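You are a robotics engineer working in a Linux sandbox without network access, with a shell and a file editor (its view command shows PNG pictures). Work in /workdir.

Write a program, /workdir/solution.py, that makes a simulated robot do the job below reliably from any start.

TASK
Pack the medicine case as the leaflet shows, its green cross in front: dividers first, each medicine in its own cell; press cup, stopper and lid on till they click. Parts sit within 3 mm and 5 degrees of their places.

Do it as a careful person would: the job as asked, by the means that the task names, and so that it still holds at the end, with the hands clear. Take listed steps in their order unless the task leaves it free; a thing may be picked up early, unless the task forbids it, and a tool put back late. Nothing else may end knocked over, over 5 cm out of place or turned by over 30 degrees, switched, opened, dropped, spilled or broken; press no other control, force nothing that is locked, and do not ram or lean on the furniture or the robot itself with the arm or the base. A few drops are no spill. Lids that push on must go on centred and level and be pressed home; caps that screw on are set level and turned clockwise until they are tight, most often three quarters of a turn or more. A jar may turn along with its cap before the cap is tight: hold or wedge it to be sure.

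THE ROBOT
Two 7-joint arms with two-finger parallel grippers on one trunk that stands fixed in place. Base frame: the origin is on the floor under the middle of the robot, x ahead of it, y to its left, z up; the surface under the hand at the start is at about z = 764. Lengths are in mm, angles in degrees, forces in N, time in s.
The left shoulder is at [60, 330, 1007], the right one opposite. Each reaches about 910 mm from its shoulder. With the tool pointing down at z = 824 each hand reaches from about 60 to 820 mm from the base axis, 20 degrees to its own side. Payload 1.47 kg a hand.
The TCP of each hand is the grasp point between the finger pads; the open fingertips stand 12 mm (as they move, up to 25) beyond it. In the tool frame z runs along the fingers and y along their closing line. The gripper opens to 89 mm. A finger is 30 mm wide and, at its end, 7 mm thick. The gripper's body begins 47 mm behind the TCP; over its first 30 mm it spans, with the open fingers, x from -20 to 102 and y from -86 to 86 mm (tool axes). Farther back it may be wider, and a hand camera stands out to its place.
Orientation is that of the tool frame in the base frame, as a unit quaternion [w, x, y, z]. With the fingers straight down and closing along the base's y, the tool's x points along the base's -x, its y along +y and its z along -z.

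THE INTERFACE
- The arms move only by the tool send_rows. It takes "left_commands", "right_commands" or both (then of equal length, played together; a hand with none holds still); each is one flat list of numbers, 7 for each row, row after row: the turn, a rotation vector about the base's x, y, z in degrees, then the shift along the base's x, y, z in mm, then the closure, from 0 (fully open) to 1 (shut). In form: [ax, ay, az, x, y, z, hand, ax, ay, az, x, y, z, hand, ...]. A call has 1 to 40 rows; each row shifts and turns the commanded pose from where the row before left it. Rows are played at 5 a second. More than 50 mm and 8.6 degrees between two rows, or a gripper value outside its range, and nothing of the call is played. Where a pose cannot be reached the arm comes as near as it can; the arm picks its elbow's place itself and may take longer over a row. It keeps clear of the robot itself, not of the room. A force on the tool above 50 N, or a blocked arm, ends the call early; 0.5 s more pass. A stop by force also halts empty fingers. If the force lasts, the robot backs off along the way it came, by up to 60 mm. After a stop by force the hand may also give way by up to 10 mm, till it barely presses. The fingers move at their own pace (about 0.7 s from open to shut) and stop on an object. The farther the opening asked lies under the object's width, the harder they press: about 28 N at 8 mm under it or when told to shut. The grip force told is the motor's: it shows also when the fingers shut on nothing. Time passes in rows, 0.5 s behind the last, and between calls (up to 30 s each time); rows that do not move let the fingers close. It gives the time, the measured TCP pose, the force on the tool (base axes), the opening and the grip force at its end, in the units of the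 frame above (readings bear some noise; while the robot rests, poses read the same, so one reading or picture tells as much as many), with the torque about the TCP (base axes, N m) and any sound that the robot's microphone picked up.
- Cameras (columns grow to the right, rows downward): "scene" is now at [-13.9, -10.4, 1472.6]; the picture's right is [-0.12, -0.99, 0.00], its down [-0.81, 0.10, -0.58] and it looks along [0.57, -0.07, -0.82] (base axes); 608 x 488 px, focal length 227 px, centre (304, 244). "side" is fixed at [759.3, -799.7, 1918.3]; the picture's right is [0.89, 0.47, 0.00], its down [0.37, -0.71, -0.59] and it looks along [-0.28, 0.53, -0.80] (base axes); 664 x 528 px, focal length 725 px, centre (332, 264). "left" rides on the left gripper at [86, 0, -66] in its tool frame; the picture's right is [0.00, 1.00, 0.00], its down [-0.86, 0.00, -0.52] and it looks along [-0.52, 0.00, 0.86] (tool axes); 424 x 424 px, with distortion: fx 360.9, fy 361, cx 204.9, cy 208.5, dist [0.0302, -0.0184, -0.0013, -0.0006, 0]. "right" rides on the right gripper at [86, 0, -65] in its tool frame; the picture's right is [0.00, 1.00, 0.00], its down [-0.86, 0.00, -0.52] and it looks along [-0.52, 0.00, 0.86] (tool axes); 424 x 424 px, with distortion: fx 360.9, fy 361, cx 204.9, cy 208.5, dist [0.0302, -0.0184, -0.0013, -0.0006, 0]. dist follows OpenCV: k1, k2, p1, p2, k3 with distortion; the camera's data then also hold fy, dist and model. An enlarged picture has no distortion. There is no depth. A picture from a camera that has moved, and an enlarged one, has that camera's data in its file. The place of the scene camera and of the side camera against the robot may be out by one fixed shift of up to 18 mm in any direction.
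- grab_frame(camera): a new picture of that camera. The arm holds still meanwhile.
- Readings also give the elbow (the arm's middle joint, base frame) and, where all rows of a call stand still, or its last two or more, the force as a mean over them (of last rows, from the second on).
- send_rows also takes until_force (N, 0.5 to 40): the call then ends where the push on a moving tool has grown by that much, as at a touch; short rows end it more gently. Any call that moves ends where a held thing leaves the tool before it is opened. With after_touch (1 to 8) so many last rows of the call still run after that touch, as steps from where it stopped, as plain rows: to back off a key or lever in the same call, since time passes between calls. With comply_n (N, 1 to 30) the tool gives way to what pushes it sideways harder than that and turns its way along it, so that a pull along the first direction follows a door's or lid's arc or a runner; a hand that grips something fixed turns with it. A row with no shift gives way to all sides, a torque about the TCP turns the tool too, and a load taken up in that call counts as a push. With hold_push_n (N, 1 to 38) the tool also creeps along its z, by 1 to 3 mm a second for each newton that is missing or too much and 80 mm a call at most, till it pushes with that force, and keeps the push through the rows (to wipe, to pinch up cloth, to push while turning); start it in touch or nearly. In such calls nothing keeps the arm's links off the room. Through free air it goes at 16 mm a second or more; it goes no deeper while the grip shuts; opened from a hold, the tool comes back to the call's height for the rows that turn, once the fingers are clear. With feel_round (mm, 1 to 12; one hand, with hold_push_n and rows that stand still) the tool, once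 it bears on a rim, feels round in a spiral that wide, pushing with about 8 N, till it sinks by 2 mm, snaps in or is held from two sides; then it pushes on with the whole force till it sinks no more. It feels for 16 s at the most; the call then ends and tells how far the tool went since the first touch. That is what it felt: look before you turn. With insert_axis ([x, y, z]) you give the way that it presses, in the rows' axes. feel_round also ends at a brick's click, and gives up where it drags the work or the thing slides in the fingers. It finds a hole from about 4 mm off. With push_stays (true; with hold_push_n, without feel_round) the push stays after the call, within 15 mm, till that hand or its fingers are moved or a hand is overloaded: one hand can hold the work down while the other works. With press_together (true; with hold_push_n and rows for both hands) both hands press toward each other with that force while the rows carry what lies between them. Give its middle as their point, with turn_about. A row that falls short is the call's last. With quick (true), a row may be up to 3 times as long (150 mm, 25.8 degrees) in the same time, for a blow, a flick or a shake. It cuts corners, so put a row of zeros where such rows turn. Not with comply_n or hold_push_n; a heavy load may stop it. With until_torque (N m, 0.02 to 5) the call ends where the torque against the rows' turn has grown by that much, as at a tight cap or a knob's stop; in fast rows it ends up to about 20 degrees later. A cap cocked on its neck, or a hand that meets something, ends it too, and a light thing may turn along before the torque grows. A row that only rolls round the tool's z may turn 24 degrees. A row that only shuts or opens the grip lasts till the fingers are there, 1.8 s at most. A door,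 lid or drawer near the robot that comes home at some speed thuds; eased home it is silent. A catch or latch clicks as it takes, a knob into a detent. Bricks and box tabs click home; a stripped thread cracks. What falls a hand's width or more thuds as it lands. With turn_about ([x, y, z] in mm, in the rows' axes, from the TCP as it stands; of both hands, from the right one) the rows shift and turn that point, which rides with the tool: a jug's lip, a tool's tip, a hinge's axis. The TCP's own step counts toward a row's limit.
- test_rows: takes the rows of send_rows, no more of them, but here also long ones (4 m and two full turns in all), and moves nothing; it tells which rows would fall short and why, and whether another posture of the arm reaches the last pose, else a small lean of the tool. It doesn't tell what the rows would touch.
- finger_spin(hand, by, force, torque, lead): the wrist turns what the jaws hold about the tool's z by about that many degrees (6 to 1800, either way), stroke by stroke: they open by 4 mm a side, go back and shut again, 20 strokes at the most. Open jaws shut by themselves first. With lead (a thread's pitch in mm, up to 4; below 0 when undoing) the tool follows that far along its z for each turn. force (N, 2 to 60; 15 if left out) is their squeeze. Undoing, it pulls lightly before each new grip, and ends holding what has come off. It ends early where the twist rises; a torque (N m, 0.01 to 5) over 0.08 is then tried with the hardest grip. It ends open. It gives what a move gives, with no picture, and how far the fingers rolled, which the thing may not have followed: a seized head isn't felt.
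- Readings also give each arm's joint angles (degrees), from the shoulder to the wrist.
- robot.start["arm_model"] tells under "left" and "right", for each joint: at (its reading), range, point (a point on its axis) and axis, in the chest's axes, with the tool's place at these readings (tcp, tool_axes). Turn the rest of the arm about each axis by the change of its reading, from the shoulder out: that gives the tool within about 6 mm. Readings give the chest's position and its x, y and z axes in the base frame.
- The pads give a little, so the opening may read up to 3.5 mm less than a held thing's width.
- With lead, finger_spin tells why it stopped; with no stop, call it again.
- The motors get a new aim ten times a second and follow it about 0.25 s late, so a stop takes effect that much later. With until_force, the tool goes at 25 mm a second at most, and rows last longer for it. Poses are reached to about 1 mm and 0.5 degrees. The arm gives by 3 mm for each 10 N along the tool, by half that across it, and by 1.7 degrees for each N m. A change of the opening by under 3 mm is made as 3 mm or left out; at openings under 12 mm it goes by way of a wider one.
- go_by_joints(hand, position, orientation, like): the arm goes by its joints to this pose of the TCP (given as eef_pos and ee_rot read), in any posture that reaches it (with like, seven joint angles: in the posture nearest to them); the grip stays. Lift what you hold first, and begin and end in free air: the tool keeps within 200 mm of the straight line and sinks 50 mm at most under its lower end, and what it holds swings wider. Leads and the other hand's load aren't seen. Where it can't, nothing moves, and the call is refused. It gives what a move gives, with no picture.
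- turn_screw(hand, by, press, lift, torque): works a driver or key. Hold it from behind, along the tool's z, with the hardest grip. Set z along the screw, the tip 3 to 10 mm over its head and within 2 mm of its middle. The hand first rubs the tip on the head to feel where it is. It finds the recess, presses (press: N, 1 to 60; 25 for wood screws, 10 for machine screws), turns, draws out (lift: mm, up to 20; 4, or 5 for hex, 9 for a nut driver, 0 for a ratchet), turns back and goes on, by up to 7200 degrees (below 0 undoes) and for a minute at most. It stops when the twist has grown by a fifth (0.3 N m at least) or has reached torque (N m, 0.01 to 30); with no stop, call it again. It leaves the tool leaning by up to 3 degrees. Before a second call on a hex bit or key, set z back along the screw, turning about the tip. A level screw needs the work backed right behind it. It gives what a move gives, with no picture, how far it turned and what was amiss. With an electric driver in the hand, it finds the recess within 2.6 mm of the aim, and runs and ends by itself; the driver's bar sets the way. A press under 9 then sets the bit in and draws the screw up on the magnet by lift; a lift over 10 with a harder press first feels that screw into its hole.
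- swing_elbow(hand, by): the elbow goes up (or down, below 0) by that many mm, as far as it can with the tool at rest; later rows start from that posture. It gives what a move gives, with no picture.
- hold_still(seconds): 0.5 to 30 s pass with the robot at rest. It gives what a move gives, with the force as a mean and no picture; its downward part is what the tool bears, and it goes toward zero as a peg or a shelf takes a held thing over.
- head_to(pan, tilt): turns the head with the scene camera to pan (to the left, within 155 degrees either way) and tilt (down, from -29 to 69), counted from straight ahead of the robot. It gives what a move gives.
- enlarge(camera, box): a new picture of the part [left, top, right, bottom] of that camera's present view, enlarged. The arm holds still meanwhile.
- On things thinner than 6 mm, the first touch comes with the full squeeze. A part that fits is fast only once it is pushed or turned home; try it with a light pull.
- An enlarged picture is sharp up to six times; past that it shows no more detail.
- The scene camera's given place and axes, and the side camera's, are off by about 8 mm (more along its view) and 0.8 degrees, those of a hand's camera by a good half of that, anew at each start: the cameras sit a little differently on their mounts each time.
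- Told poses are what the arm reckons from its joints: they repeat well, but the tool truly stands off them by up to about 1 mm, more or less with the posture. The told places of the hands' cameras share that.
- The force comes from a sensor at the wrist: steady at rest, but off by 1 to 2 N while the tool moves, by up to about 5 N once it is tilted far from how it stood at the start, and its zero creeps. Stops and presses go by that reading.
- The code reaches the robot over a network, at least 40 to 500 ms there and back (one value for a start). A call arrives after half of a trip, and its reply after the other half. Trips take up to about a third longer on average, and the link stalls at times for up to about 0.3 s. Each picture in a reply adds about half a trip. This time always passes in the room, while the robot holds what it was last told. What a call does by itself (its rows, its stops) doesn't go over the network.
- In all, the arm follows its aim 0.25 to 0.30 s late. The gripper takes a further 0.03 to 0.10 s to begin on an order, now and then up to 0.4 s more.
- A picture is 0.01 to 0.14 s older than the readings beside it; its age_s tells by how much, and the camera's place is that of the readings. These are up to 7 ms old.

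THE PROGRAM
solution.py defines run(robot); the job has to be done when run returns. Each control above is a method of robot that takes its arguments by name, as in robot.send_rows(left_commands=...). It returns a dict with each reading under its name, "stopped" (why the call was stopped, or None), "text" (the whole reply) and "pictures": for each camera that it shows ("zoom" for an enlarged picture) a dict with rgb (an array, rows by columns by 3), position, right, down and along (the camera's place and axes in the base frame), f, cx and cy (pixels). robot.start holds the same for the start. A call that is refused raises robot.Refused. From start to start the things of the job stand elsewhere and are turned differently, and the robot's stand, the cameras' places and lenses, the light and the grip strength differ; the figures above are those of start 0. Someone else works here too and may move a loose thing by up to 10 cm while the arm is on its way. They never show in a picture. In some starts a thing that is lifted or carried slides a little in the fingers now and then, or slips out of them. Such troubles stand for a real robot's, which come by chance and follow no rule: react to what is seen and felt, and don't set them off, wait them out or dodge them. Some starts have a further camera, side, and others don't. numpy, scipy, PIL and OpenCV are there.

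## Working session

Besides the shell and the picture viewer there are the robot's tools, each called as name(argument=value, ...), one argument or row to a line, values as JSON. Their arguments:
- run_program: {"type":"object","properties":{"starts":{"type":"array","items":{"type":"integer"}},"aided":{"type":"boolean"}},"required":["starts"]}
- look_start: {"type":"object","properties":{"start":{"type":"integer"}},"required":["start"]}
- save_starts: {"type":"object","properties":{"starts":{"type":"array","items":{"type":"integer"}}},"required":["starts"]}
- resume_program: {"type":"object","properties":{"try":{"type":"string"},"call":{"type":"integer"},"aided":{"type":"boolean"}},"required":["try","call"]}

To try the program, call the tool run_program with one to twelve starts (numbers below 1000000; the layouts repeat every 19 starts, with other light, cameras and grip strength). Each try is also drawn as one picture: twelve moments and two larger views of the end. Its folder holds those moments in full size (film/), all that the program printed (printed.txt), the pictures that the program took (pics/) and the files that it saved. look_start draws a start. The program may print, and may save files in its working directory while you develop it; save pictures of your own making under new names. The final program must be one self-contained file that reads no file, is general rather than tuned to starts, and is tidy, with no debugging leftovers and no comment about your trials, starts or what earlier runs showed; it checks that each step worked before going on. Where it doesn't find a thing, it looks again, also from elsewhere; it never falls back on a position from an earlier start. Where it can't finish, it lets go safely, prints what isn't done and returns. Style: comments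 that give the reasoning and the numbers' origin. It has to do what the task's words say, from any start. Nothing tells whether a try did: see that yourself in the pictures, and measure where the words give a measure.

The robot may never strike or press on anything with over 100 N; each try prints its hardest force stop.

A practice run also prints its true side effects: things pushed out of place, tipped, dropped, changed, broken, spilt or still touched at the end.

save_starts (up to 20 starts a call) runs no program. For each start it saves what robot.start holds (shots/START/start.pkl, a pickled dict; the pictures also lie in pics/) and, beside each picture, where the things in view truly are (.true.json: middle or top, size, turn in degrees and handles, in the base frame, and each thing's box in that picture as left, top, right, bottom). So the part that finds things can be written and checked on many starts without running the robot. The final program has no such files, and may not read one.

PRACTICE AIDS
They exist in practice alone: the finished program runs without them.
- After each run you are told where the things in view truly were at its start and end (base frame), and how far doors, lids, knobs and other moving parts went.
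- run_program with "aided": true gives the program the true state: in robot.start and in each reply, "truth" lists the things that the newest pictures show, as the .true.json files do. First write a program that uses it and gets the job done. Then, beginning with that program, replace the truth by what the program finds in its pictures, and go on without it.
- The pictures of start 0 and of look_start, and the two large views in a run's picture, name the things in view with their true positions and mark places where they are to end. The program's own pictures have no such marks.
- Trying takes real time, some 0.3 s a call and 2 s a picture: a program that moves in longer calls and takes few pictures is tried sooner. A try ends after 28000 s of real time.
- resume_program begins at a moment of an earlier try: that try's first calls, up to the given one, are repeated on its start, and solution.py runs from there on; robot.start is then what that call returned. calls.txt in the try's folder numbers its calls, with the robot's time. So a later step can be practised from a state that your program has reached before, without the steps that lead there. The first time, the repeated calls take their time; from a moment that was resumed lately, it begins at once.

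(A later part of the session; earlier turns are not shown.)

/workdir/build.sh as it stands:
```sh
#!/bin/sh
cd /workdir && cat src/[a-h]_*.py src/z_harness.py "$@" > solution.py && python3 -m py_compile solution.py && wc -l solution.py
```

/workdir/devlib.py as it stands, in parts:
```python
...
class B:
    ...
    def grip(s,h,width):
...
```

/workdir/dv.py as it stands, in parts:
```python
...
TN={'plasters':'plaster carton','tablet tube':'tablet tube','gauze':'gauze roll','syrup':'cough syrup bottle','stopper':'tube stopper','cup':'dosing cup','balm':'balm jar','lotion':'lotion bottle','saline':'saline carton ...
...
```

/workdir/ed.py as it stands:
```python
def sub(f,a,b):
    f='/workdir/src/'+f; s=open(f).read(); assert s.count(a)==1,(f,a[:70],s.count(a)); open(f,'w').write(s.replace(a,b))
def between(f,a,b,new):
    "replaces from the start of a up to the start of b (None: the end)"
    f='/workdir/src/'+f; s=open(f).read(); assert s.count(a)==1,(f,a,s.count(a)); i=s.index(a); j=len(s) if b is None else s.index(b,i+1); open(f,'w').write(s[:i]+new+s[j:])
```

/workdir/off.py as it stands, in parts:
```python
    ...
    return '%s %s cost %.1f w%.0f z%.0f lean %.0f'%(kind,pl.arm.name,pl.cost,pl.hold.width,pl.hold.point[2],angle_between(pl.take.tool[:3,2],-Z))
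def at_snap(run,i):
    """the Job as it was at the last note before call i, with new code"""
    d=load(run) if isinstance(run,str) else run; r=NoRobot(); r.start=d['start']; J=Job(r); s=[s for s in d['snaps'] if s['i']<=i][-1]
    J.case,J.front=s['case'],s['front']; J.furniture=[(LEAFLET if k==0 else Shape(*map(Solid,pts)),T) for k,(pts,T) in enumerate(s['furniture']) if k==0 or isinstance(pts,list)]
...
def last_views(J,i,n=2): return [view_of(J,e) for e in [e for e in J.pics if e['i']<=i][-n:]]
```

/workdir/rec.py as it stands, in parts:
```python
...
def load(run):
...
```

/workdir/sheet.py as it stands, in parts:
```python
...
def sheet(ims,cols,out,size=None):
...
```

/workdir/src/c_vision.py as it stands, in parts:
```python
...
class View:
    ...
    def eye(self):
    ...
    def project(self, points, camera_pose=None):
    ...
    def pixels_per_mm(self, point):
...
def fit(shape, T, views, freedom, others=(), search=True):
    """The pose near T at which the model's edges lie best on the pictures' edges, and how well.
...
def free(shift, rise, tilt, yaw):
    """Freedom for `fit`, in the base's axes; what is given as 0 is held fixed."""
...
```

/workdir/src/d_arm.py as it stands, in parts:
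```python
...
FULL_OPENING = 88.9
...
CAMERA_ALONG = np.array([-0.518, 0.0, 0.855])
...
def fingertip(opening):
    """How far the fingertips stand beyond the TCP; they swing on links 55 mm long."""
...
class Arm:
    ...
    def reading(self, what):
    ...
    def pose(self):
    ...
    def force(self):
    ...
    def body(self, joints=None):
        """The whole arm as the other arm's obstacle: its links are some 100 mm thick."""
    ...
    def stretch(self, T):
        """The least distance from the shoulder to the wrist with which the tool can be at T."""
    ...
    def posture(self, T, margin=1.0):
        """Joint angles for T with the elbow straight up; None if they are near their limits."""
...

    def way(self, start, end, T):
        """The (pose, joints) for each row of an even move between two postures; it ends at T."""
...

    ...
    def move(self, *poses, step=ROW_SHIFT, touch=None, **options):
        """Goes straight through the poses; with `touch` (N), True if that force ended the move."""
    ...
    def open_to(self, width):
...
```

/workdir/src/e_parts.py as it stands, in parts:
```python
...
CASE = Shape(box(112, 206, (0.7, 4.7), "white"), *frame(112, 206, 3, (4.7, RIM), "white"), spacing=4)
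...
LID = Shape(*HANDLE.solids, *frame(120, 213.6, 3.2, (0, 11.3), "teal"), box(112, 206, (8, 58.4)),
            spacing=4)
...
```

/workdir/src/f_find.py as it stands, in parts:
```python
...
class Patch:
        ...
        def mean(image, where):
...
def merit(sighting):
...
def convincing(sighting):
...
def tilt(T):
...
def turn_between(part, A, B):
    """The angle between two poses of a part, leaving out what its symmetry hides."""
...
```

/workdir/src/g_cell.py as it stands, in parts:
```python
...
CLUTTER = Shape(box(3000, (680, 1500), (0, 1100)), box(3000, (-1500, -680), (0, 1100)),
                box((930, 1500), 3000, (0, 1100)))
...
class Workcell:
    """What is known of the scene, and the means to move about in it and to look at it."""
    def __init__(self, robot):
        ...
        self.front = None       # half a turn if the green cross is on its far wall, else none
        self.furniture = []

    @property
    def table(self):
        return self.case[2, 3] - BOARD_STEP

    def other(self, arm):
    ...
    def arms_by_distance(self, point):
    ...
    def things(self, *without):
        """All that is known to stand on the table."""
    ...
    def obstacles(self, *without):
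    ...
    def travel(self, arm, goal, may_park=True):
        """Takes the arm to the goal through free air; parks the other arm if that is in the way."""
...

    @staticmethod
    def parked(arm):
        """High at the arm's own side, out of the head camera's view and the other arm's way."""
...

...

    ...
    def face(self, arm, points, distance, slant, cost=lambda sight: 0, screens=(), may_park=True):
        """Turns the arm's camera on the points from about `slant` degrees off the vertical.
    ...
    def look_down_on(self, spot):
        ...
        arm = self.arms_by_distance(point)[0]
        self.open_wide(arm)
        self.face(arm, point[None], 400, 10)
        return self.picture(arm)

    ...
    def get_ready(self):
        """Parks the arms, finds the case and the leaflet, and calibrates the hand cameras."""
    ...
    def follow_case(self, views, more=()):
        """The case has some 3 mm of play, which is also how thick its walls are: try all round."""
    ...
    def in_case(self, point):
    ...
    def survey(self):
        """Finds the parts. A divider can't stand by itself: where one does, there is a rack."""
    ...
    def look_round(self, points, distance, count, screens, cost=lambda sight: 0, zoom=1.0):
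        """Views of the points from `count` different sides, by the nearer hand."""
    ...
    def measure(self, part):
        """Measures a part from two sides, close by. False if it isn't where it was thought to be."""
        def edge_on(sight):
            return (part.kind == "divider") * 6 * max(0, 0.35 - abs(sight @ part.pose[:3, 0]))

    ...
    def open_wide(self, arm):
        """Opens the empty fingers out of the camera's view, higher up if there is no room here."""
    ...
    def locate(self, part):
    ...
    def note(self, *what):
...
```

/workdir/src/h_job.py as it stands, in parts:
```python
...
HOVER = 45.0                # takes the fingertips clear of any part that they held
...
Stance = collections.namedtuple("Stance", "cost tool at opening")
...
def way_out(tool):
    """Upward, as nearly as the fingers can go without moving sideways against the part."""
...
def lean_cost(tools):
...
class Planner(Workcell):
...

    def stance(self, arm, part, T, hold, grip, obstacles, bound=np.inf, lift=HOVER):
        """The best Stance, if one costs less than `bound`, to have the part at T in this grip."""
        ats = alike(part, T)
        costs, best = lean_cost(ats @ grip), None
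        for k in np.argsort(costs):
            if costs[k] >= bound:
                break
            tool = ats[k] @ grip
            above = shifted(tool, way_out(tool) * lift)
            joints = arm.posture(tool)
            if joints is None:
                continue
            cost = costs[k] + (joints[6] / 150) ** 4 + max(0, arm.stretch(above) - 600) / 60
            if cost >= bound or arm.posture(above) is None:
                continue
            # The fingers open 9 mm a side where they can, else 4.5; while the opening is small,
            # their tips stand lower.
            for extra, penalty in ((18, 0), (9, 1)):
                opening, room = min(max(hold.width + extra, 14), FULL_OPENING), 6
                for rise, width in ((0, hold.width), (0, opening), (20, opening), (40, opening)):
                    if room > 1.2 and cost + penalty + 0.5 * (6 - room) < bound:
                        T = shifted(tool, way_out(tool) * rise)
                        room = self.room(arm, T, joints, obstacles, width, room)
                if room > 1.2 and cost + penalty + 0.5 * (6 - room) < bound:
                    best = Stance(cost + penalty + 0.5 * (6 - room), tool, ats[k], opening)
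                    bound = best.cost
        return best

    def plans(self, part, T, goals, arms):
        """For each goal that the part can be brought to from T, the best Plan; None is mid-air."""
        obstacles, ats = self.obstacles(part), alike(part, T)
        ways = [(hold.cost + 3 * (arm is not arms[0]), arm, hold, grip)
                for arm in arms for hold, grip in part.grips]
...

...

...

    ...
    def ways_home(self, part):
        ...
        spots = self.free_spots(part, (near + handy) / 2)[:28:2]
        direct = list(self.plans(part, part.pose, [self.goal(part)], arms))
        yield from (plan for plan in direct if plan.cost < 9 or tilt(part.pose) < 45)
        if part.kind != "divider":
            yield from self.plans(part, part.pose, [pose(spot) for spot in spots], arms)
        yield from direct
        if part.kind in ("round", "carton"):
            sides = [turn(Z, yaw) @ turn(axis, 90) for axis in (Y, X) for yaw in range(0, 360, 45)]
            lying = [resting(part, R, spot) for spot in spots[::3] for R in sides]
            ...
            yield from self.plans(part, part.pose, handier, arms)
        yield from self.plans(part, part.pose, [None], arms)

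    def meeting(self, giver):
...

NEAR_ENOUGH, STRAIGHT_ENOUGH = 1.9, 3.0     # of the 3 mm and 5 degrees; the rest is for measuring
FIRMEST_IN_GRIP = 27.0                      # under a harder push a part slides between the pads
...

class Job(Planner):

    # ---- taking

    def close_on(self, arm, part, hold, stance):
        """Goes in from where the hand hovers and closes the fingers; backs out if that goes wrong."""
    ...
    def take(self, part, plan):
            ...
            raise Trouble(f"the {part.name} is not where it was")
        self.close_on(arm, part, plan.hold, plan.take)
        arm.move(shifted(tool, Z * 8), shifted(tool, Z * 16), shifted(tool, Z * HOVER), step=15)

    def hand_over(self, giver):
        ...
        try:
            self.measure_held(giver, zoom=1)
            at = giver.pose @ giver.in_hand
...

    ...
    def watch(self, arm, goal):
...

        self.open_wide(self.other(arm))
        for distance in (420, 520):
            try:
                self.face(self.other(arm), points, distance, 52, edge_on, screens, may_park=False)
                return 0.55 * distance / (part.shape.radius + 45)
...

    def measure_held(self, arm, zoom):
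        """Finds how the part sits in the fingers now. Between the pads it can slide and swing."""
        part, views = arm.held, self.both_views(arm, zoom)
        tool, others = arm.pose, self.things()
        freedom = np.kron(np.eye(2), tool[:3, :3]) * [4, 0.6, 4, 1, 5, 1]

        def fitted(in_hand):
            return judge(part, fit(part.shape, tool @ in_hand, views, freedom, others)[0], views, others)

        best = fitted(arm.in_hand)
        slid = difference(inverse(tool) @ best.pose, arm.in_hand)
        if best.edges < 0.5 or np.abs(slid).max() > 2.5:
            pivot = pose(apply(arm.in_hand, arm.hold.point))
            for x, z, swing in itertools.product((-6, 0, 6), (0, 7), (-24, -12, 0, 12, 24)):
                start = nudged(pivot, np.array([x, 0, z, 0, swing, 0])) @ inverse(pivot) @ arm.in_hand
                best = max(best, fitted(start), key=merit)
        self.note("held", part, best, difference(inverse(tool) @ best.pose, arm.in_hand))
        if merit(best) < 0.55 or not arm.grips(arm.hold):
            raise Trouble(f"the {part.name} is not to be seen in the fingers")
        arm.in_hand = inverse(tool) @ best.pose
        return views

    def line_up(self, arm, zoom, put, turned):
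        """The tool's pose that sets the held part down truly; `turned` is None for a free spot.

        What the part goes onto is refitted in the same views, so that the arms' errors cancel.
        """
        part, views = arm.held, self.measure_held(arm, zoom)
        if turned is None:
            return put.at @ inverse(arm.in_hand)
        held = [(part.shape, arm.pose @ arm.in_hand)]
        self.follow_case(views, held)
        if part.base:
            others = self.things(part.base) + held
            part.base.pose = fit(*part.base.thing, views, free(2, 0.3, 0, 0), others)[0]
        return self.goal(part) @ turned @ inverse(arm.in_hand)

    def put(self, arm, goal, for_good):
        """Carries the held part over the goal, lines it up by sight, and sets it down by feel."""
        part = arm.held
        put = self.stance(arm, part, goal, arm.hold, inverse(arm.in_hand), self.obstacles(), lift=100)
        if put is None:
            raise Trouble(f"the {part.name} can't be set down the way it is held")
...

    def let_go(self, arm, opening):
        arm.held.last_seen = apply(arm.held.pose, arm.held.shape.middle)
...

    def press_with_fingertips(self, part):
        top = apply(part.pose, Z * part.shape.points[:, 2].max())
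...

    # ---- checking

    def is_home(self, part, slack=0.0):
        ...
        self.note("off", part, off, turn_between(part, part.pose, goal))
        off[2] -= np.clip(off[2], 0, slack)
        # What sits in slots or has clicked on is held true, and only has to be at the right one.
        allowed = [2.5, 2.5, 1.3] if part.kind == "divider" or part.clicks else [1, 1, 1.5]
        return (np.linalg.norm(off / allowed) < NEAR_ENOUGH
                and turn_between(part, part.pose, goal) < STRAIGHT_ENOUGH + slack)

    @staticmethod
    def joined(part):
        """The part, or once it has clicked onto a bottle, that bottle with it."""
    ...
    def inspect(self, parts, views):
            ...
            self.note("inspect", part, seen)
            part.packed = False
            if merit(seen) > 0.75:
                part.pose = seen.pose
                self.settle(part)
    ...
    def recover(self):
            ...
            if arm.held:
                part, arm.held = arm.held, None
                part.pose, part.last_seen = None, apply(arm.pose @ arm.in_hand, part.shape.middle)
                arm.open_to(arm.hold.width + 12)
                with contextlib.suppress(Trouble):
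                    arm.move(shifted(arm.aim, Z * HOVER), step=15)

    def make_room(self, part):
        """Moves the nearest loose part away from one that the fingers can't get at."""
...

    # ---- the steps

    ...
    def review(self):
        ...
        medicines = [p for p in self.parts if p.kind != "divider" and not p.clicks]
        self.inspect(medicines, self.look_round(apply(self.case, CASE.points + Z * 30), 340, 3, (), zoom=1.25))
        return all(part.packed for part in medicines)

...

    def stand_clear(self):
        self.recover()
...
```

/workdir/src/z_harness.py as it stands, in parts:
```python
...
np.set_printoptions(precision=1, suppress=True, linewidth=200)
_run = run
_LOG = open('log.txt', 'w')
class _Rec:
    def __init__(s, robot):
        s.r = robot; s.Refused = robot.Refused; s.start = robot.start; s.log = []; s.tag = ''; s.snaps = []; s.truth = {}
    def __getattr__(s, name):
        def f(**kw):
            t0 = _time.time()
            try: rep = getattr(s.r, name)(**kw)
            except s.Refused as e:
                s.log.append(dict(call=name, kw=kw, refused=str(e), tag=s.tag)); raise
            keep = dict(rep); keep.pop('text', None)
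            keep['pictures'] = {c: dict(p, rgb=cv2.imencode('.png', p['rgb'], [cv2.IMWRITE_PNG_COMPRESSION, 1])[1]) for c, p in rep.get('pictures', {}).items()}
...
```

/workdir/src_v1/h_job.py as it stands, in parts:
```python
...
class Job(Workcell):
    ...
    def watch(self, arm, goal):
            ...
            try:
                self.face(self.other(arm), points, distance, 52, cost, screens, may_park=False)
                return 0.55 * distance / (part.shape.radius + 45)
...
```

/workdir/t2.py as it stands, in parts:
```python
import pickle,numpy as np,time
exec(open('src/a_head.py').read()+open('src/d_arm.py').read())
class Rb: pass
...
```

```bash
cd /workdir && python3 - <<'EOF'
from ed import *
f='h_job.py'
between(f,'    def stance(self, arm, part, T, hold, grip','    def plans(self','''    def stance(self, arm, part, T, hold, grip, obstacles, bound=np.inf, lift=HOVER):
        """The best Stance, if one costs less than `bound`, to have the part at T in this grip."""
        ats = alike(part, T)
        costs, best = lean_cost(ats @ grip), None
        for k in np.argsort(costs):
            if costs[k] >= bound:
                break
            tool = ats[k] @ grip
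            joints = arm.posture(tool)
            if joints is None:
                continue
            # What has been tried before is less promising than something new.
            cost = costs[k] + arm.strain(tool, joints) + 1.5 * sum(
                np.linalg.norm(difference(tool, earlier)) < 12 for earlier in part.tried)
            above = shifted(tool, way_out(tool) * lift)
            joints_above = arm.posture(above) if cost < bound else None
            if joints_above is None or self.room(arm, above, joints_above, self.fences[arm], 60, 25) < 25:
                continue
            # The fingers open 9 mm a side where they can, else less; while the opening is small,
            # their tips stand lower.
            for extra, penalty in ((18, 0), (9, 1), (5, 2.5)):
                opening, room = min(max(hold.width + extra, 14), FULL_OPENING), 6
                for rise, width in ((0, hold.width), (0, opening), (20, opening), (40, opening)):
                    if room > 1.2 and cost + penalty + 0.5 * (6 - room) < bound:
                        T = shifted(tool, way_out(tool) * rise)
                        room = self.room(arm, T, joints, obstacles, width, room)
                if room > 1.2 and cost + penalty + 0.5 * (6 - room) < bound:
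                    best = Stance(cost + penalty + 0.5 * (6 - room), tool, ats[k], opening)
                    bound = best.cost
        return best

''')
sub('d_arm.py','''    def way(self, start, end, T):''','''    def strain(self, T, joints):
        """A cost for working in this posture: stretched, folded, wound up or with a straight wrist,
        or with the camera on the side from which the other hand has to watch."""
        return (max(0, self.stretch(T) - 570) / 60 + max(0, joints[3] - 145) / 8 + (joints[6] / 150) ** 4
                + max(0, 25 - abs(joints[5])) / 8 + 0.6 * max(0, -self.side * T[1, 0]))

    def way(self, start, end, T):''')
sub('g_cell.py','''        self.furniture = []

''','''        self.furniture = []
        # What an arm can never count on getting out of its way.
        self.fences = {arm: [(CLUTTER, np.eye(4)), other.body(other.posture(self.parked(other)))]
                       for arm, other in (self.arms, self.arms[::-1])}

''')
between(f,'        direct = list(self.plans(part, part.pose, [self.goal(part)], arms))','        yield from direct\n','''        direct = list(self.plans(part, part.pose, [self.goal(part)], arms))
        yield from (plan for plan in direct if plan.cost < 9 or tilt(part.pose) < 45)
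        if part.kind != "divider":
            for plan in self.plans(part, part.pose, [pose(spot) for spot in spots], arms):
                if any(self.plans(part, plan.goal, [self.goal(part)], arms)):
                    yield plan
''')
sub(f,'''        if part.kind in ("round", "carton"):
            sides =''','''        if part.kind in ("round", "carton") and tilt(part.pose) > 10:
            sides =''')
sub(f,'''        yield from self.plans(part, part.pose, [None], arms)
''','''        if tilt(part.pose) > 10:
            yield from self.plans(part, part.pose, [None], arms)
''')
between(f,'NEAR_ENOUGH, STRAIGHT_ENOUGH','class Job','''NEAR_ENOUGH, STRAIGHT_ENOUGH = 2.0, 3.5     # of the 3 mm and 5 degrees; the rest is for measuring
HARDEST_PUSH = 46.5                         # push fits take up to 45 N; at 50 N the robot stops
ROUNDS_A_PART, ROUNDS_IN_ALL = 16, 100      # a slip and standing the part up again take three


''')
sub(f,'''        self.open_wide(arm)
        self.travel(arm, shifted(tool, way_out(tool) * HOVER))
''','''        part.tried.append(tool)
        self.open_wide(arm)
        self.travel(arm, shifted(tool, way_out(tool) * HOVER))
''')
sub(f,'''        self.close_on(arm, part, plan.hold, plan.take)
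''','''        self.close_on(arm, part, plan.hold, plan.take)
        part.packed = False
''')
between(f,'        def edge_on(sight):','        self.open_wide(self.other(arm))','''        def cost(sight):    # a view along that of the holding hand, or edge on, adds nothing
            return (max(0, 60 - angle_between(sight, tool[:3, :3] @ CAMERA_ALONG)) / 9
                    + (part.kind == "divider") * 12 * max(0, 0.45 - abs(sight @ goal[:3, 0])))

''')
sub(f,'52, edge_on, screens','52, cost, screens')
between(f,'    def measure_held(self, arm, zoom):','        def fitted(in_hand):','''    def measure_held(self, arm, views):
        """Finds how the part sits in the fingers now. Between the pads it can slide and swing."""
        part, tool, others = arm.held, arm.pose, self.things()
        freedom = np.kron(np.eye(2), tool[:3, :3]) * [4, 1.2, 4, 1, 5, 1]

''')
sub(f,'''        arm.in_hand = inverse(tool) @ best.pose
        return views
''','''        arm.in_hand = inverse(tool) @ best.pose
''')
sub(f,'self.measure_held(giver, zoom=1)','self.measure_held(giver, self.both_views(giver, zoom=1))')
between(f,'        part, views = arm.held, self.measure_held(arm, zoom)','    def let_go(','''        part, views = arm.held, self.both_views(arm, zoom)
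        if turned is not None:
            self.follow_case(views, [(part.shape, arm.pose @ arm.in_hand)])
        self.measure_held(arm, views)
        if turned is None:
            return put.at @ inverse(arm.in_hand)
        if part.base:
            others = self.things(part.base) + [(part.shape, arm.pose @ arm.in_hand)]
            part.base.pose = fit(*part.base.thing, views, free(2, 0.3, 0, 0), others)[0]
        return self.goal(part) @ turned @ inverse(arm.in_hand)

    def slide_down(self, arm, tool, enough):
        """Lowers the held part by feel, till it is less than `enough` above `tool` or gets no farther.

        Where it rubs on its guides, the hand gives way to their push and goes on. Returns the
        height that is left.
        """
        unloaded, left, touch = arm.force, np.inf, 4
        while True:
            arm.move(*[shifted(tool, Z * z) for z in range(5, -6, -1) if z < left], step=2.5, touch=touch)
            before, left, touch = left, arm.pose[2, 3] - tool[2, 3], 7
            self.note("down", arm.held, left, arm.force - unloaded, difference(arm.pose, tool))
            if left < enough or before - left < 0.7:
                return left
            aside = arm.pose[:3, 3] - tool[:3, 3] + np.clip(0.25 * (arm.force - unloaded), -1, 1)
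            tool = shifted(tool, aside * [1, 1, 0])

    def put(self, arm, goal, for_good):
        """Carries the held part over the goal, lines it up by sight, and sets it down by feel."""
        part = arm.held
        put = self.stance(arm, part, goal, arm.hold, inverse(arm.in_hand), self.obstacles(), lift=100)
        if put is None:
            raise Trouble(f"the {part.name} can't be set down the way it is held")
        turned, entry = (inverse(goal) @ put.at, part.entry + 4) if for_good else (None, 8)
        high = next((z for z in range(30, 100, 10) if clearance(
            apply(shifted(put.at, Z * z), part.shape.surface), self.obstacles(), 20) >= 20), 100)
        self.travel(arm, shifted(put.tool, Z * high))
        part.tried.append(put.tool)
        zoom = self.watch(arm, put.at)
        tool = self.line_up(arm, zoom, put, turned)
        joints = arm.posture(tool, margin=0.3)
        if joints is None or self.room(arm, tool, joints, self.obstacles(), put.opening) < 0.3:
            raise Trouble(f"the {part.name} has slid too far in the fingers")
        if arm.move(shifted(tool, Z * high), shifted(tool, Z * entry), step=5, touch=4):
            arm.move(shifted(tool, Z * high), step=15)
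            raise Trouble(f"the {part.name} met something on its way down")
        sounds, is_divider = len(self.link.sounds), part.kind == "divider"
        for dither in (0 * X, X, -X, Y, -Y):
            tool = shifted(self.line_up(arm, zoom, put, turned), 0.7 * dither)
            arm.move(shifted(tool, Z * entry))
            unloaded = arm.force[2]
            # A stop within 5 mm is the floor or the seat. A divider that is well into its slots
            # finds the rest of the way once it is let go.
            if self.slide_down(arm, tool, 2.5 if is_divider else 5) < (22 if is_divider else 5):
                break
            arm.move(shifted(arm.aim, Z * (tool[2, 3] + entry - arm.aim[2, 3])), step=10)
        else:
            arm.move(shifted(tool, Z * high), step=15)
            raise Trouble(f"the {part.name} does not go in")
        if part.clicks and for_good:    # under a harder push it would slide between the pads
            most = 0.9 * arm.reading("gripper_force")
            part.clicked = self.press(arm, unloaded, most, tool[2, 3] - 3, sounds)
        part.pose = tool @ arm.in_hand
        self.let_go(arm, put.opening)
        if for_good:
            self.open_wide(arm)
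            self.inspect([self.joined(part)], self.both_views(arm, zoom))

''')
between(f,'    def press_with_fingertips(self, part):','    # ---- checking','''    def poke(self, part, points, rise):
        """Brings shut fingertips `rise` over the first of the points; there has to be room for them
        at each. Returns the arm and its pose with the tips at that point."""
        for arm in self.arms_by_distance(points[0]):
            turns = [pointing_down(yaw) for yaw in range(0, 360, 45)]
            for R in sorted(turns, key=lambda R: np.linalg.norm(turn_vector(R @ arm.aim[:3, :3].T))):
                tools = [pose(point + Z * fingertip(0), R) for point in points]
                postures = [arm.posture(T, margin=0.6) for T in tools + [shifted(tools[0], Z * rise)]]
                if all(joints is not None for joints in postures) and all(
                        self.room(arm, T, joints, self.obstacles(part), 1) > 2
                        for T, joints in zip(tools, postures)):
                    self.travel(arm, shifted(tools[0], Z * rise))
                    arm.open_to(0)
                    return arm, tools[0]
        raise Trouble(f"the fingertips can't get at the {part.name}")

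    def press_with_fingertips(self, part):
        arm, tool = self.poke(part, [apply(part.pose, Z * part.shape.points[:, 2].max())], 25)
        unloaded, sounds = arm.force[2], len(self.link.sounds)
        if arm.move(shifted(tool, Z * -10), step=2, touch=4):
            part.clicked = self.press(arm, unloaded, HARDEST_PUSH, tool[2, 3] - 8, sounds)
        part.pressed = True
        arm.move(shifted(tool, Z * 25), step=10)
        self.joined(part)

''')
between(f,'        off[2] -= np.clip(off[2], 0, slack)','    @staticmethod\n    def joined','''        # What sits in slots or has clicked on is held true, and only has to be at the right one.
        # The rest is judged less strictly with each try, as each brings the risk of a slip.
        near = 4.5 if part.kind == "divider" or part.clicks else min(NEAR_ENOUGH + 0.1 * len(part.tried), 2.7)
        return (np.linalg.norm(off[:2]) < near and -4 < off[2] < 2.8 + slack
                and turn_between(part, part.pose, goal) < STRAIGHT_ENOUGH + slack)

''')
sub(f,'''            part.packed = False
            if merit(seen) > 0.75:
''','''            part.packed = False
            if convincing(seen):
''')
between(f,'                part, arm.held = arm.held, None\n','                arm.open_to(arm.hold.width + 12)\n                with','''                part, arm.held = arm.held, None
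                part.hunches = [T for T in (part.pose, self.goal(part))
                                if np.linalg.norm((T - arm.pose)[:2, 3]) < 100]
                part.pose, part.last_seen = None, apply(arm.pose @ arm.in_hand, part.shape.middle)
                part.fell, self.reviewed = True, False
''')
between(f,'    def make_room(self, part):','    # ---- the steps','''    def drag(self, part):
        """Draws a fallen divider out into the open, with the fingertips on its face."""
        points, others = apply(part.pose, part.shape.surface), self.things(part)
        middle, rise = points.mean(0), np.ptp(points[:, 2]) / 2
        touching = min(clearance(points + Z, others, 3), 1) - 2
        for spot in self.free_spots(part, middle)[:25]:
            shifts = np.linspace(0, (spot - middle) * [1, 1, 0], 15)
            if all(clearance(points + Z + shift, others, 3) > touching for shift in shifts):
                with contextlib.suppress(Trouble):
                    arm, tool = self.poke(part, middle + Z * max(rise, 5) + shifts[::2], 45)
                    break
        else:
            raise Trouble(f"there is no way to take the {part.name}")
        part.pose, part.last_seen = None, middle + shifts[-1]
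        if arm.move(shifted(tool, Z * (-2 * rise - 10)), step=3, touch=3):
            arm.move(shifted(arm.aim, shifts[-1]), step=5, hold_push_n=4.0)
            arm.aim = arm.pose
        arm.move(shifted(arm.aim, Z * 70), step=15)

    def make_room(self, part):
        """Gets the nearest part away from one that the fingers can't get at."""
        def gap(other):
            return clearance(apply(other.pose, other.shape.surface), [part.thing], 60)

        near = [p for p in self.parts if p is not part and p.pose is not None and gap(p) < 60]
        if part.kind == "divider":
            for other in near:      # the short ones are alike, so another of them may go first
                if other.shape is part.shape and not other.packed and tilt(other.pose) < 10:
                    return self.advance(other)
            if not self.in_case(part.last_seen):
                return self.drag(part)
        for other in sorted((p for p in near if p.kind != "divider"), key=gap)[:3]:
            self.locate(other)
            spots = [pose(spot) for spot in self.free_spots(other, other.last_seen)
                     if np.linalg.norm(spot - part.last_seen) > 150]
            for plan in self.plans(other, other.pose, spots[:14], self.arms_by_distance(other.last_seen)):
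                self.take(other, plan)
                return self.put(plan.arm, plan.goal, for_good=False)
        raise Trouble(f"there is no way to take the {part.name}")

''')
between(f,'        return all(part.packed for part in medicines)','    def stand_clear','''        self.reviewed = True

    def pack(self):
        """Works on the first part that isn't packed, round after round, until none is left."""
        self.get_ready()
        self.survey()
        part, rounds = None, 0
        for _ in range(ROUNDS_IN_ALL):
            waiting = [p for p in self.parts if not p.packed]
            if not waiting:
                return
            # A part that has had to make room for another goes back in after that one.
            if part is not waiting[0] and (part not in waiting or part.kind == "lid"):
                part, rounds = waiting[0], 0
            rounds += 1
            if rounds > ROUNDS_A_PART:
                break
            try:
                if part.kind == "lid" and not self.reviewed:
                    self.review()
                else:
                    self.advance(part)
            except Trouble as trouble:
                print(f"{part.name}: {trouble}")
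                self.recover()
        raise Trouble(f"the {part.name} could not be packed")

''')
sub(f,'''class Job(Planner):

''','''class Job(Planner):

    reviewed = False        # whether the medicines have been checked since anything last fell

''')
between(f,'        self.inspect(medicines, self.look_round(','        self.reviewed = True','''        lid = self.parts[-1]
        if lid.fell:
            self.locate(lid)
        if not lid.fell or clearance(apply(lid.pose, LID.surface), [(CASE, self.case)], 9) > 5:
            views = self.look_round(apply(self.case, CASE.points + Z * 30), 340, 3, (), zoom=1.25)
            self.inspect(medicines, views)
''')
EOF
cat > src/z_chaos.py <<'EOF'

# ---- development: drops things on purpose, to practise the recovery
import random as _random
_CHAOS = dict(rate=0.0, only=None)
_jobs = []
_init = Workcell.__init__
def _new_init(self, robot): _init(self, robot); _jobs.append(self)
Workcell.__init__ = _new_init
_rng = _random.Random()
_take = Job.take
def _new_take(self, part, plan):
    _take(self, part, plan)
    if not hasattr(self, 'dropped'): self.dropped = collections.Counter(); _rng.seed(str(self.link.robot.start['left_eef_pos']) + str(_CHAOS.get('seed')))
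    self.doom = None
    rate = _CHAOS.get(part.kind, _CHAOS['rate'])
    if _rng.random() < rate and self.dropped[part] < 1 and sum(self.dropped.values()) < _CHAOS.get('most', 3):
        self.doom = _rng.choice([0, _rng.random(), _rng.random(), _rng.random()]); self.dropped[part] += 1
Job.take = _new_take
_travel = Workcell.travel
def _new_travel(self, arm, goal, may_park=True):
    u = getattr(self, 'doom', None)
    if arm.held and u is not None:
        self.doom = None
        if u > 0:
            p = arm.aim[:3, 3] + (goal[:3, 3] - arm.aim[:3, 3]) * min(1, u * 1.15); R = turn(difference(goal, arm.aim)[3:], min(1, u * 1.15)) @ arm.aim[:3, :3]
            for z in range(0, 120, 15):
                T = pose(p + Z * z, R); j = arm.posture(T, margin=0)
                if j is not None and self.room(arm, T, j, self.obstacles()) >= 15:
                    _travel(self, arm, T, may_park); break
        asked = arm.asked; arm.asked = arm.hold.width + 8
        try: arm.move(arm.aim, arm.aim, arm.aim)
        except Trouble: pass
        arm.open_to(asked)
        self.note('CHAOS', arm.held, u, apply(inverse(self.case), arm.pose[:3, 3]))
        raise Trouble('dropped on purpose')
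    return _travel(self, arm, goal, may_park)
Workcell.travel = _new_travel
EOF
python3 - <<'EOF'
from ed import *
sub('z_harness.py',"            t0 = _time.time()\n            try: rep","            t0 = _time.time()\n            if s.log and s.now > _LIMIT[0]: raise RuntimeError('time limit')\n            try: rep")
sub('z_harness.py',"            keep = dict(rep);","            s.now = rep.get('t', s.now)\n            keep = dict(rep);")
sub('z_harness.py',"s.truth = {}","s.now = 0")
sub('z_harness.py',"_run = run\n","_run = run\n_LIMIT = [2100]\n")
sub('z_harness.py',"s.log.append(dict(call=name, kw=kw, refused=str(e), tag=s.tag)); raise","s.log.append(dict(call=name, kw=kw, refused=str(e), tag=s.tag)); print('  [c%d refused] %s' % (len(s.log), str(e)[:150]), file=_LOG); raise")
EOF
./build.sh && cat t20.py | head -30
```

```text
2148 solution.py
exec(open('off.py').read())
for k in range(19):
    J=blank(k); out=[]
    for p in J.parts:
        if p.pose is None: out.append(p.name+' ?'); p.pose=J.goal(p); continue
        t0=time.time(); pl=next(J.ways_home(p),None); dt=time.time()-t0
        if pl is None or pl.cost>5 or dt>3 or not np.allclose(pl.goal,J.goal(p)): out.append('%s: %s %.0fs'%(p.name,show(J,p,pl),dt))
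        p.pose=J.goal(p); p.packed=True
    print(k,' | '.join(out),flush=True)
```

```bash
cd /workdir && python3 - <<'EOF'
s=open('off.py').read()
s=s.replace("def at_snap(run,i):","def at_snap(run,i,s=None):").replace("s=[s for s in d['snaps'] if s['i']<=i][-1]","s=s or [s for s in d['snaps'] if s['i']<=i][-1]")
s+='''
def true_of(J,part,i,near=None,n=2):
    E=[e for e in J.pics if e['i']<=i][-n:]
    C=[t for e in E for t in e['truth'] or [] if t['name']==TN.get(part.name,'short divider')]
    return min(C,key=lambda t:np.linalg.norm(np.array(t['centre'])-near)) if C and near is not None else (C[-1] if C else None)
'''
open('off.py','w').write(s)
EOF
cat > t41.py <<'EOF'
# re-runs every measurement of some runs with the present code
exec(open('off.py').read())
np.set_printoptions(precision=1,suppress=True,linewidth=200)
out=[]
for run in sorted(glob.glob('runs/%s*'%sys.argv[1]))[int(sys.argv[2])::2]:
    d=load(run); count=collections.Counter()
    for s in d['snaps']:
        if not s['tag'].startswith('measure'): continue
        name=s['tag'][8:]; count[name]+=1
        if count[name]>3: continue
        J=at_snap(d,s['i'],s); p=J.P[name]; V=last_views(J,s['i'],2); prior=p.pose
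        if 'more' not in s: p.fell=count[name]>1 and any(e.get('reply',{}).get('stopped') and 'left the tool' in e['reply']['stopped'] for e in d['log'][:s['i']])
        p.sure=0; J.look_round=lambda *a,**k:V; J.take_stock=lambda *a,**k:None; notes=[]; J.note=lambda *a:notes.append(a)
        t0=time.time(); ok=J.measure(p); best=notes[0][2]
        t=true_of(J,p,s['i'],apply(best.pose,p.shape.middle))
        T=p.pose if ok else best.pose
        err=None if t is None else apply(T,p.shape.middle)-t['centre']
        out.append(dict(run=run[-2:],i=s['i'],name=name,ok=ok,e=best.edges,c=best.colour,err=err,tilt=tilt(T),tt=t and t['tilt'],sure=p.sure,dt=time.time()-t0,fell=p.fell,joined=len(p.holds)==1 and p.kind=='round'))
pickle.dump(out,open('t41_%s.pkl'%sys.argv[2],'wb'))
EOF
cat > t41b.py <<'EOF'
import pickle,numpy as np
np.set_printoptions(precision=1,suppress=True,linewidth=200)
O=pickle.load(open('t41_0.pkl','rb'))+pickle.load(open('t41_1.pkl','rb'))
print(len(O),'max time %.0f'%max(o['dt'] for o in O))
good=lambda o:o['err'] is not None and np.abs(o['err'][:2]).max()<2.6 and abs(o['err'][2])<(3.5 if not o['joined'] else 8) and abs(o['tilt']-o['tt'])<6
for o in O:
    if not(o['ok'] and good(o)): print(o['run'],o['i'],o['name'],o['ok'],'e%.2f c%.2f'%(o['e'],o['c']),o['err'],'tilt %.0f'%o['tilt'],o['tt'],'sure %.2f'%o['sure'],'fell'*o['fell'])
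for n in sorted({o['name'] for o in O}):
    G=[o for o in O if o['name']==n and o['ok'] and good(o)]
    if G: print('%-16s n=%2d e min %.2f c min %.2f sure'%(n,len(G),min(o['e'] for o in G),min(o['c'] for o in G)),np.round(np.percentile([o['sure'] for o in G],[0,25,50]),2).tolist(),'sd',np.std([o['err'] for o in G],axis=0))
EOF
export OMP_NUM_THREADS=1 OPENBLAS_NUM_THREADS=1; time (python3 t41.py 015 0 & python3 t41.py 015 1; wait) 2>&1 | tail -5; python3 t41b.py
```

```text
158 max time 16
38 277 plasters True e0.79 c0.78 [-0.4  0.5  0.9] tilt 180 0 sure 0.01 
41 112 short divider 1 False e0.73 c0.72 [-0.4 -0.1  1.5] tilt 88 90 sure 0.00 fell
43 102 short divider 1 False e0.34 c0.41 [-18.  -10.3  40.9] tilt 46 0 sure 0.00 fell
43 319 gauze True e0.46 c0.73 [ 0.6 -0.9  0.6] tilt 180 0 sure 0.02 
45 71 long divider True e0.77 c0.49 [ 2.9 -1.2 -1. ] tilt 0 0 sure 0.19 
45 178 short divider 2 True e0.75 c0.73 [3.1 0.6 0.2] tilt 0 1 sure 0.14 
45 680 plasters True e0.71 c0.72 [ 0.3 -0.2  0.3] tilt 179 0 sure 0.01 
48 104 short divider 1 True e0.57 c0.45 [-7.2 -0.4  3.2] tilt 157 0 sure 0.03 fell
48 164 short divider 2 True e0.77 c0.54 [ 98.3  40.3 -15.7] tilt 27 0 sure 0.02 
48 195 short divider 2 False e0.74 c0.26 [104.2   5.8 -23.7] tilt 31 0 sure 0.00 fell
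48 226 short divider 2 False e0.81 c0.62 [ 97.3   3.7 -20.4] tilt 8 0 sure 0.00 fell
48 236 plasters True e0.56 c0.79 [-1.   0.6  0.2] tilt 180 0 sure 0.03 
39 279 gauze False e0.21 c0.21 [229.8 727.7 -15.8] tilt 91 0 sure 0.00 
39 292 gauze False e0.38 c0.74 [391.5 395.1 -27.4] tilt 87 0 sure 0.00 
39 296 gauze False e0.40 c0.72 [391.7 395.9 -27.6] tilt 90 0 sure 0.00 
42 70 long divider True e0.78 c0.51 [-2.7  1.8  0.2] tilt 0 0 sure 0.19 
42 199 short divider 3 True e0.74 c0.73 [-3.7  0.5  0.7] tilt 0 0 sure 0.18 
47 70 long divider True e0.78 c0.52 [-2.9  1.3  1.3] tilt 0 0 sure 0.23 
47 175 plasters True e0.62 c0.79 [-0.2  1.   0.4] tilt 180 0 sure 0.01 
47 461 stopper True e0.66 c0.83 [-0.3  1.3  4. ] tilt 0 0 sure 0.47 
50 348 gauze False e0.16 c0.00 [-60.  -39.5 -16.6] tilt 91 0 sure 0.00 
50 353 gauze True e0.53 c0.78 [ 0.3 -0.6  1.4] tilt 180 0 sure 0.01 
50 456 tablet tube False e0.29 c0.52 [-19.  -10.   39.3] tilt 111 0 sure 0.00 
balm             n= 3 e min 0.55 c min 0.74 sure [0.47, 0.51, 0.56] sd [0.7 0.3 0.2]
cup              n= 9 e min 0.59 c min 0.54 sure [0.06, 0.14, 0.18] sd [0.9 0.7 0.9]
eye drops        n= 5 e min 0.59 c min 0.76 sure [0.85, 0.92, 0.96] sd [0.6 0.4 0.3]
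gauze            n= 7 e min 0.45 c min 0.60 sure [0.01, 0.03, 0.05] sd [0.7 0.4 0.7]
lid              n= 2 e min 0.55 c min 0.79 sure [2.48, 2.5, 2.52] sd [0.9 0.2 0.2]
long divider     n=11 e min 0.63 c min 0.48 sure [0.12, 0.18, 0.19] sd [1.  0.7 0.9]
lotion           n= 4 e min 0.63 c min 0.74 sure [0.89, 0.97, 1.01] sd [0.9 0.3 0.5]
plasters         n=10 e min 0.56 c min 0.64 sure [0.01, 0.2, 0.57] sd [0.7 0.5 0.3]
saline           n= 6 e min 0.57 c min 0.64 sure [0.18, 0.5, 1.29] sd [1.3 0.2 0.4]
short divider 1  n=16 e min 0.65 c min 0.43 sure [0.0, 0.1, 0.12] sd [1.3 0.4 0.6]
short divider 2  n=12 e min 0.73 c min 0.57 sure [0.03, 0.12, 0.14] sd [1.3 0.4 0.8]
short divider 3  n=17 e min 0.71 c min 0.55 sure [0.0, 0.13, 0.15] sd [1.2 0.6 0.8]
stopper          n= 6 e min 0.53 c min 0.69 sure [0.43, 0.44, 0.47] sd [0.8 0.3 0.3]
syrup            n=10 e min 0.55 c min 0.57 sure [0.65, 0.79, 0.89] sd [0.6 0.8 0.5]
tablet tube      n=17 e min 0.52 c min 0.60 sure [0.23, 0.69, 0.84] sd [0.7 0.5 1.8]
real	2m48.798s
user	3m36.098s
sys	0m0.995s
```

```bash
cd /workdir && python3 t32.py 015 "long div" measure | cut -c1-100; cat > t42.py <<'EOF'
exec(open('off.py').read())
ims=[]
for run,tag,k in eval(sys.argv[1]):
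    d=load(run); s=[s for s in d['snaps'] if s['tag']=='measure '+tag][k]
    J=at_snap(d,s['i'],s); p=J.P[tag]; V=last_views(J,s['i'],2); p.fell=p.fell or (k>0 and 'more' not in s)
    J.look_round=lambda *a,**k:V; J.take_stock=lambda *a,**k:None; notes=[]; J.note=lambda *a:notes.append(a)
    ok=J.measure(p); best=notes[0][2]; T=p.pose if ok else best.pose; t=true_of(J,p,s['i'],apply(T,p.shape.middle))
    print(run,s['i'],ok,best[1:],apply(T,p.shape.middle),tilt(T),t and (t['centre'],t['tilt'],t['yaw']),p.sure)
    for v in V:
        im=draw(v,p.shape,T,others=J.things(p),k=2); c=(v.project(apply(T,p.shape.middle))*2).astype(int); h=int(min(2.4*p.shape.radius*v.pixels_per_mm(T[:3,3])+20,v.size[0]-1)); c=np.clip(c,h,2*v.size-h)
        ims.append(cv2.resize(im[c[1]-h:c[1]+h,c[0]-h:c[0]+h],(370,370),interpolation=cv2.INTER_AREA))
sheet(ims,4,'v/a.png')
EOF
python3 t42.py "[('015_start45','long divider',0),('015_start42','short divider 3',0),('015_start48','short divider 1',1),('015_start54','gauze',0),('015_start47','plasters',0),('015_start50','gauze',1)]"
```

```text
38 66 measure long divider [ 2.  -0.1  2.2] 0.0 0 0.65 0.51
38 114 measure long divider [-0.4 -0.4  1.8] 3.5 4 0.69 0.69
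38 160 measure long divider [0.2 0.2 1.4] 1.5 0 0.66 0.66
39 67 measure long divider [ 0.  -0.6 -0.5] 0.0 0 0.69 0.55
41 70 measure long divider [-0.3  0.6  1.1] 0.0 0 0.62 0.48
42 70 measure long divider [-2.7  1.8  0.2] 0.0 0 0.70 0.51
43 61 measure long divider [ 1.2 -0.7  0.6] 0.0 0 0.64 0.49
44 66 measure long divider [-1.6  1.7  1.9] 0.0 0 0.69 0.49
45 71 measure long divider [ 2.9 -1.2 -1. ] 0.0 0 0.70 0.49
47 70 measure long divider [-2.9  1.3  1.4] 0.0 0 0.72 0.50
48 61 measure long divider [-0.4 -0.6  1.6] 0.0 0 0.67 0.51
50 67 measure long divider [-0.1 -0.1  0.5] 0.0 0 0.69 0.46
52 68 measure long divider [ 0.   0.8 -0.2] 0.0 0 0.69 0.52
54 62 measure long divider [-1.   0.4 -0.3] 0.0 0 0.66 0.58
015_start45 71 True (0.7692220568964642, 0.4883708357810974, 1.3836954832077026) [587.88 348.77 788.01] 0.0 ([585.0, 350.0, 789.0], 0, -90.0) 0.18674806211965955
015_start42 153 True (0.8116391252869498, 0.5492231845855713, 1.4624979496002197) [559.48 271.3  790.13] 0.0 ([561.0, 270.0, 789.0], 0, -90.0) 0.13745110958860463
015_start48 104 True (0.5694547471873794, 0.44890791177749634, 1.6350090503692627) [452.81 119.58 792.2 ] 157.20396293905299 ([460.0, 120.0, 789.0], 0, -90.0) 0.029890649256064772
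015_start54 229 True (0.5311861364266038, 0.7388007044792175, 2.0) [ 625.86 -163.92  804.28] 0.0 ([627.0, -164.0, 803.0], 0, 86.0) 0.007503525561741942
015_start47 175 True (0.616953416974385, 0.7853699326515198, 2.0) [ 470.76 -310.96  804.42] 179.90591942368832 ([471.0, -312.0, 804.0], 0, -13.0) 0.006427609778815846
015_start50 348 False (0.16236295919766508, 0.17004430294036865, 2.0) [ 485.64 -396.38  875.78] 163.12566231891654 ([538.0, -323.0, 803.0], 0, -2.0) 0.0
```

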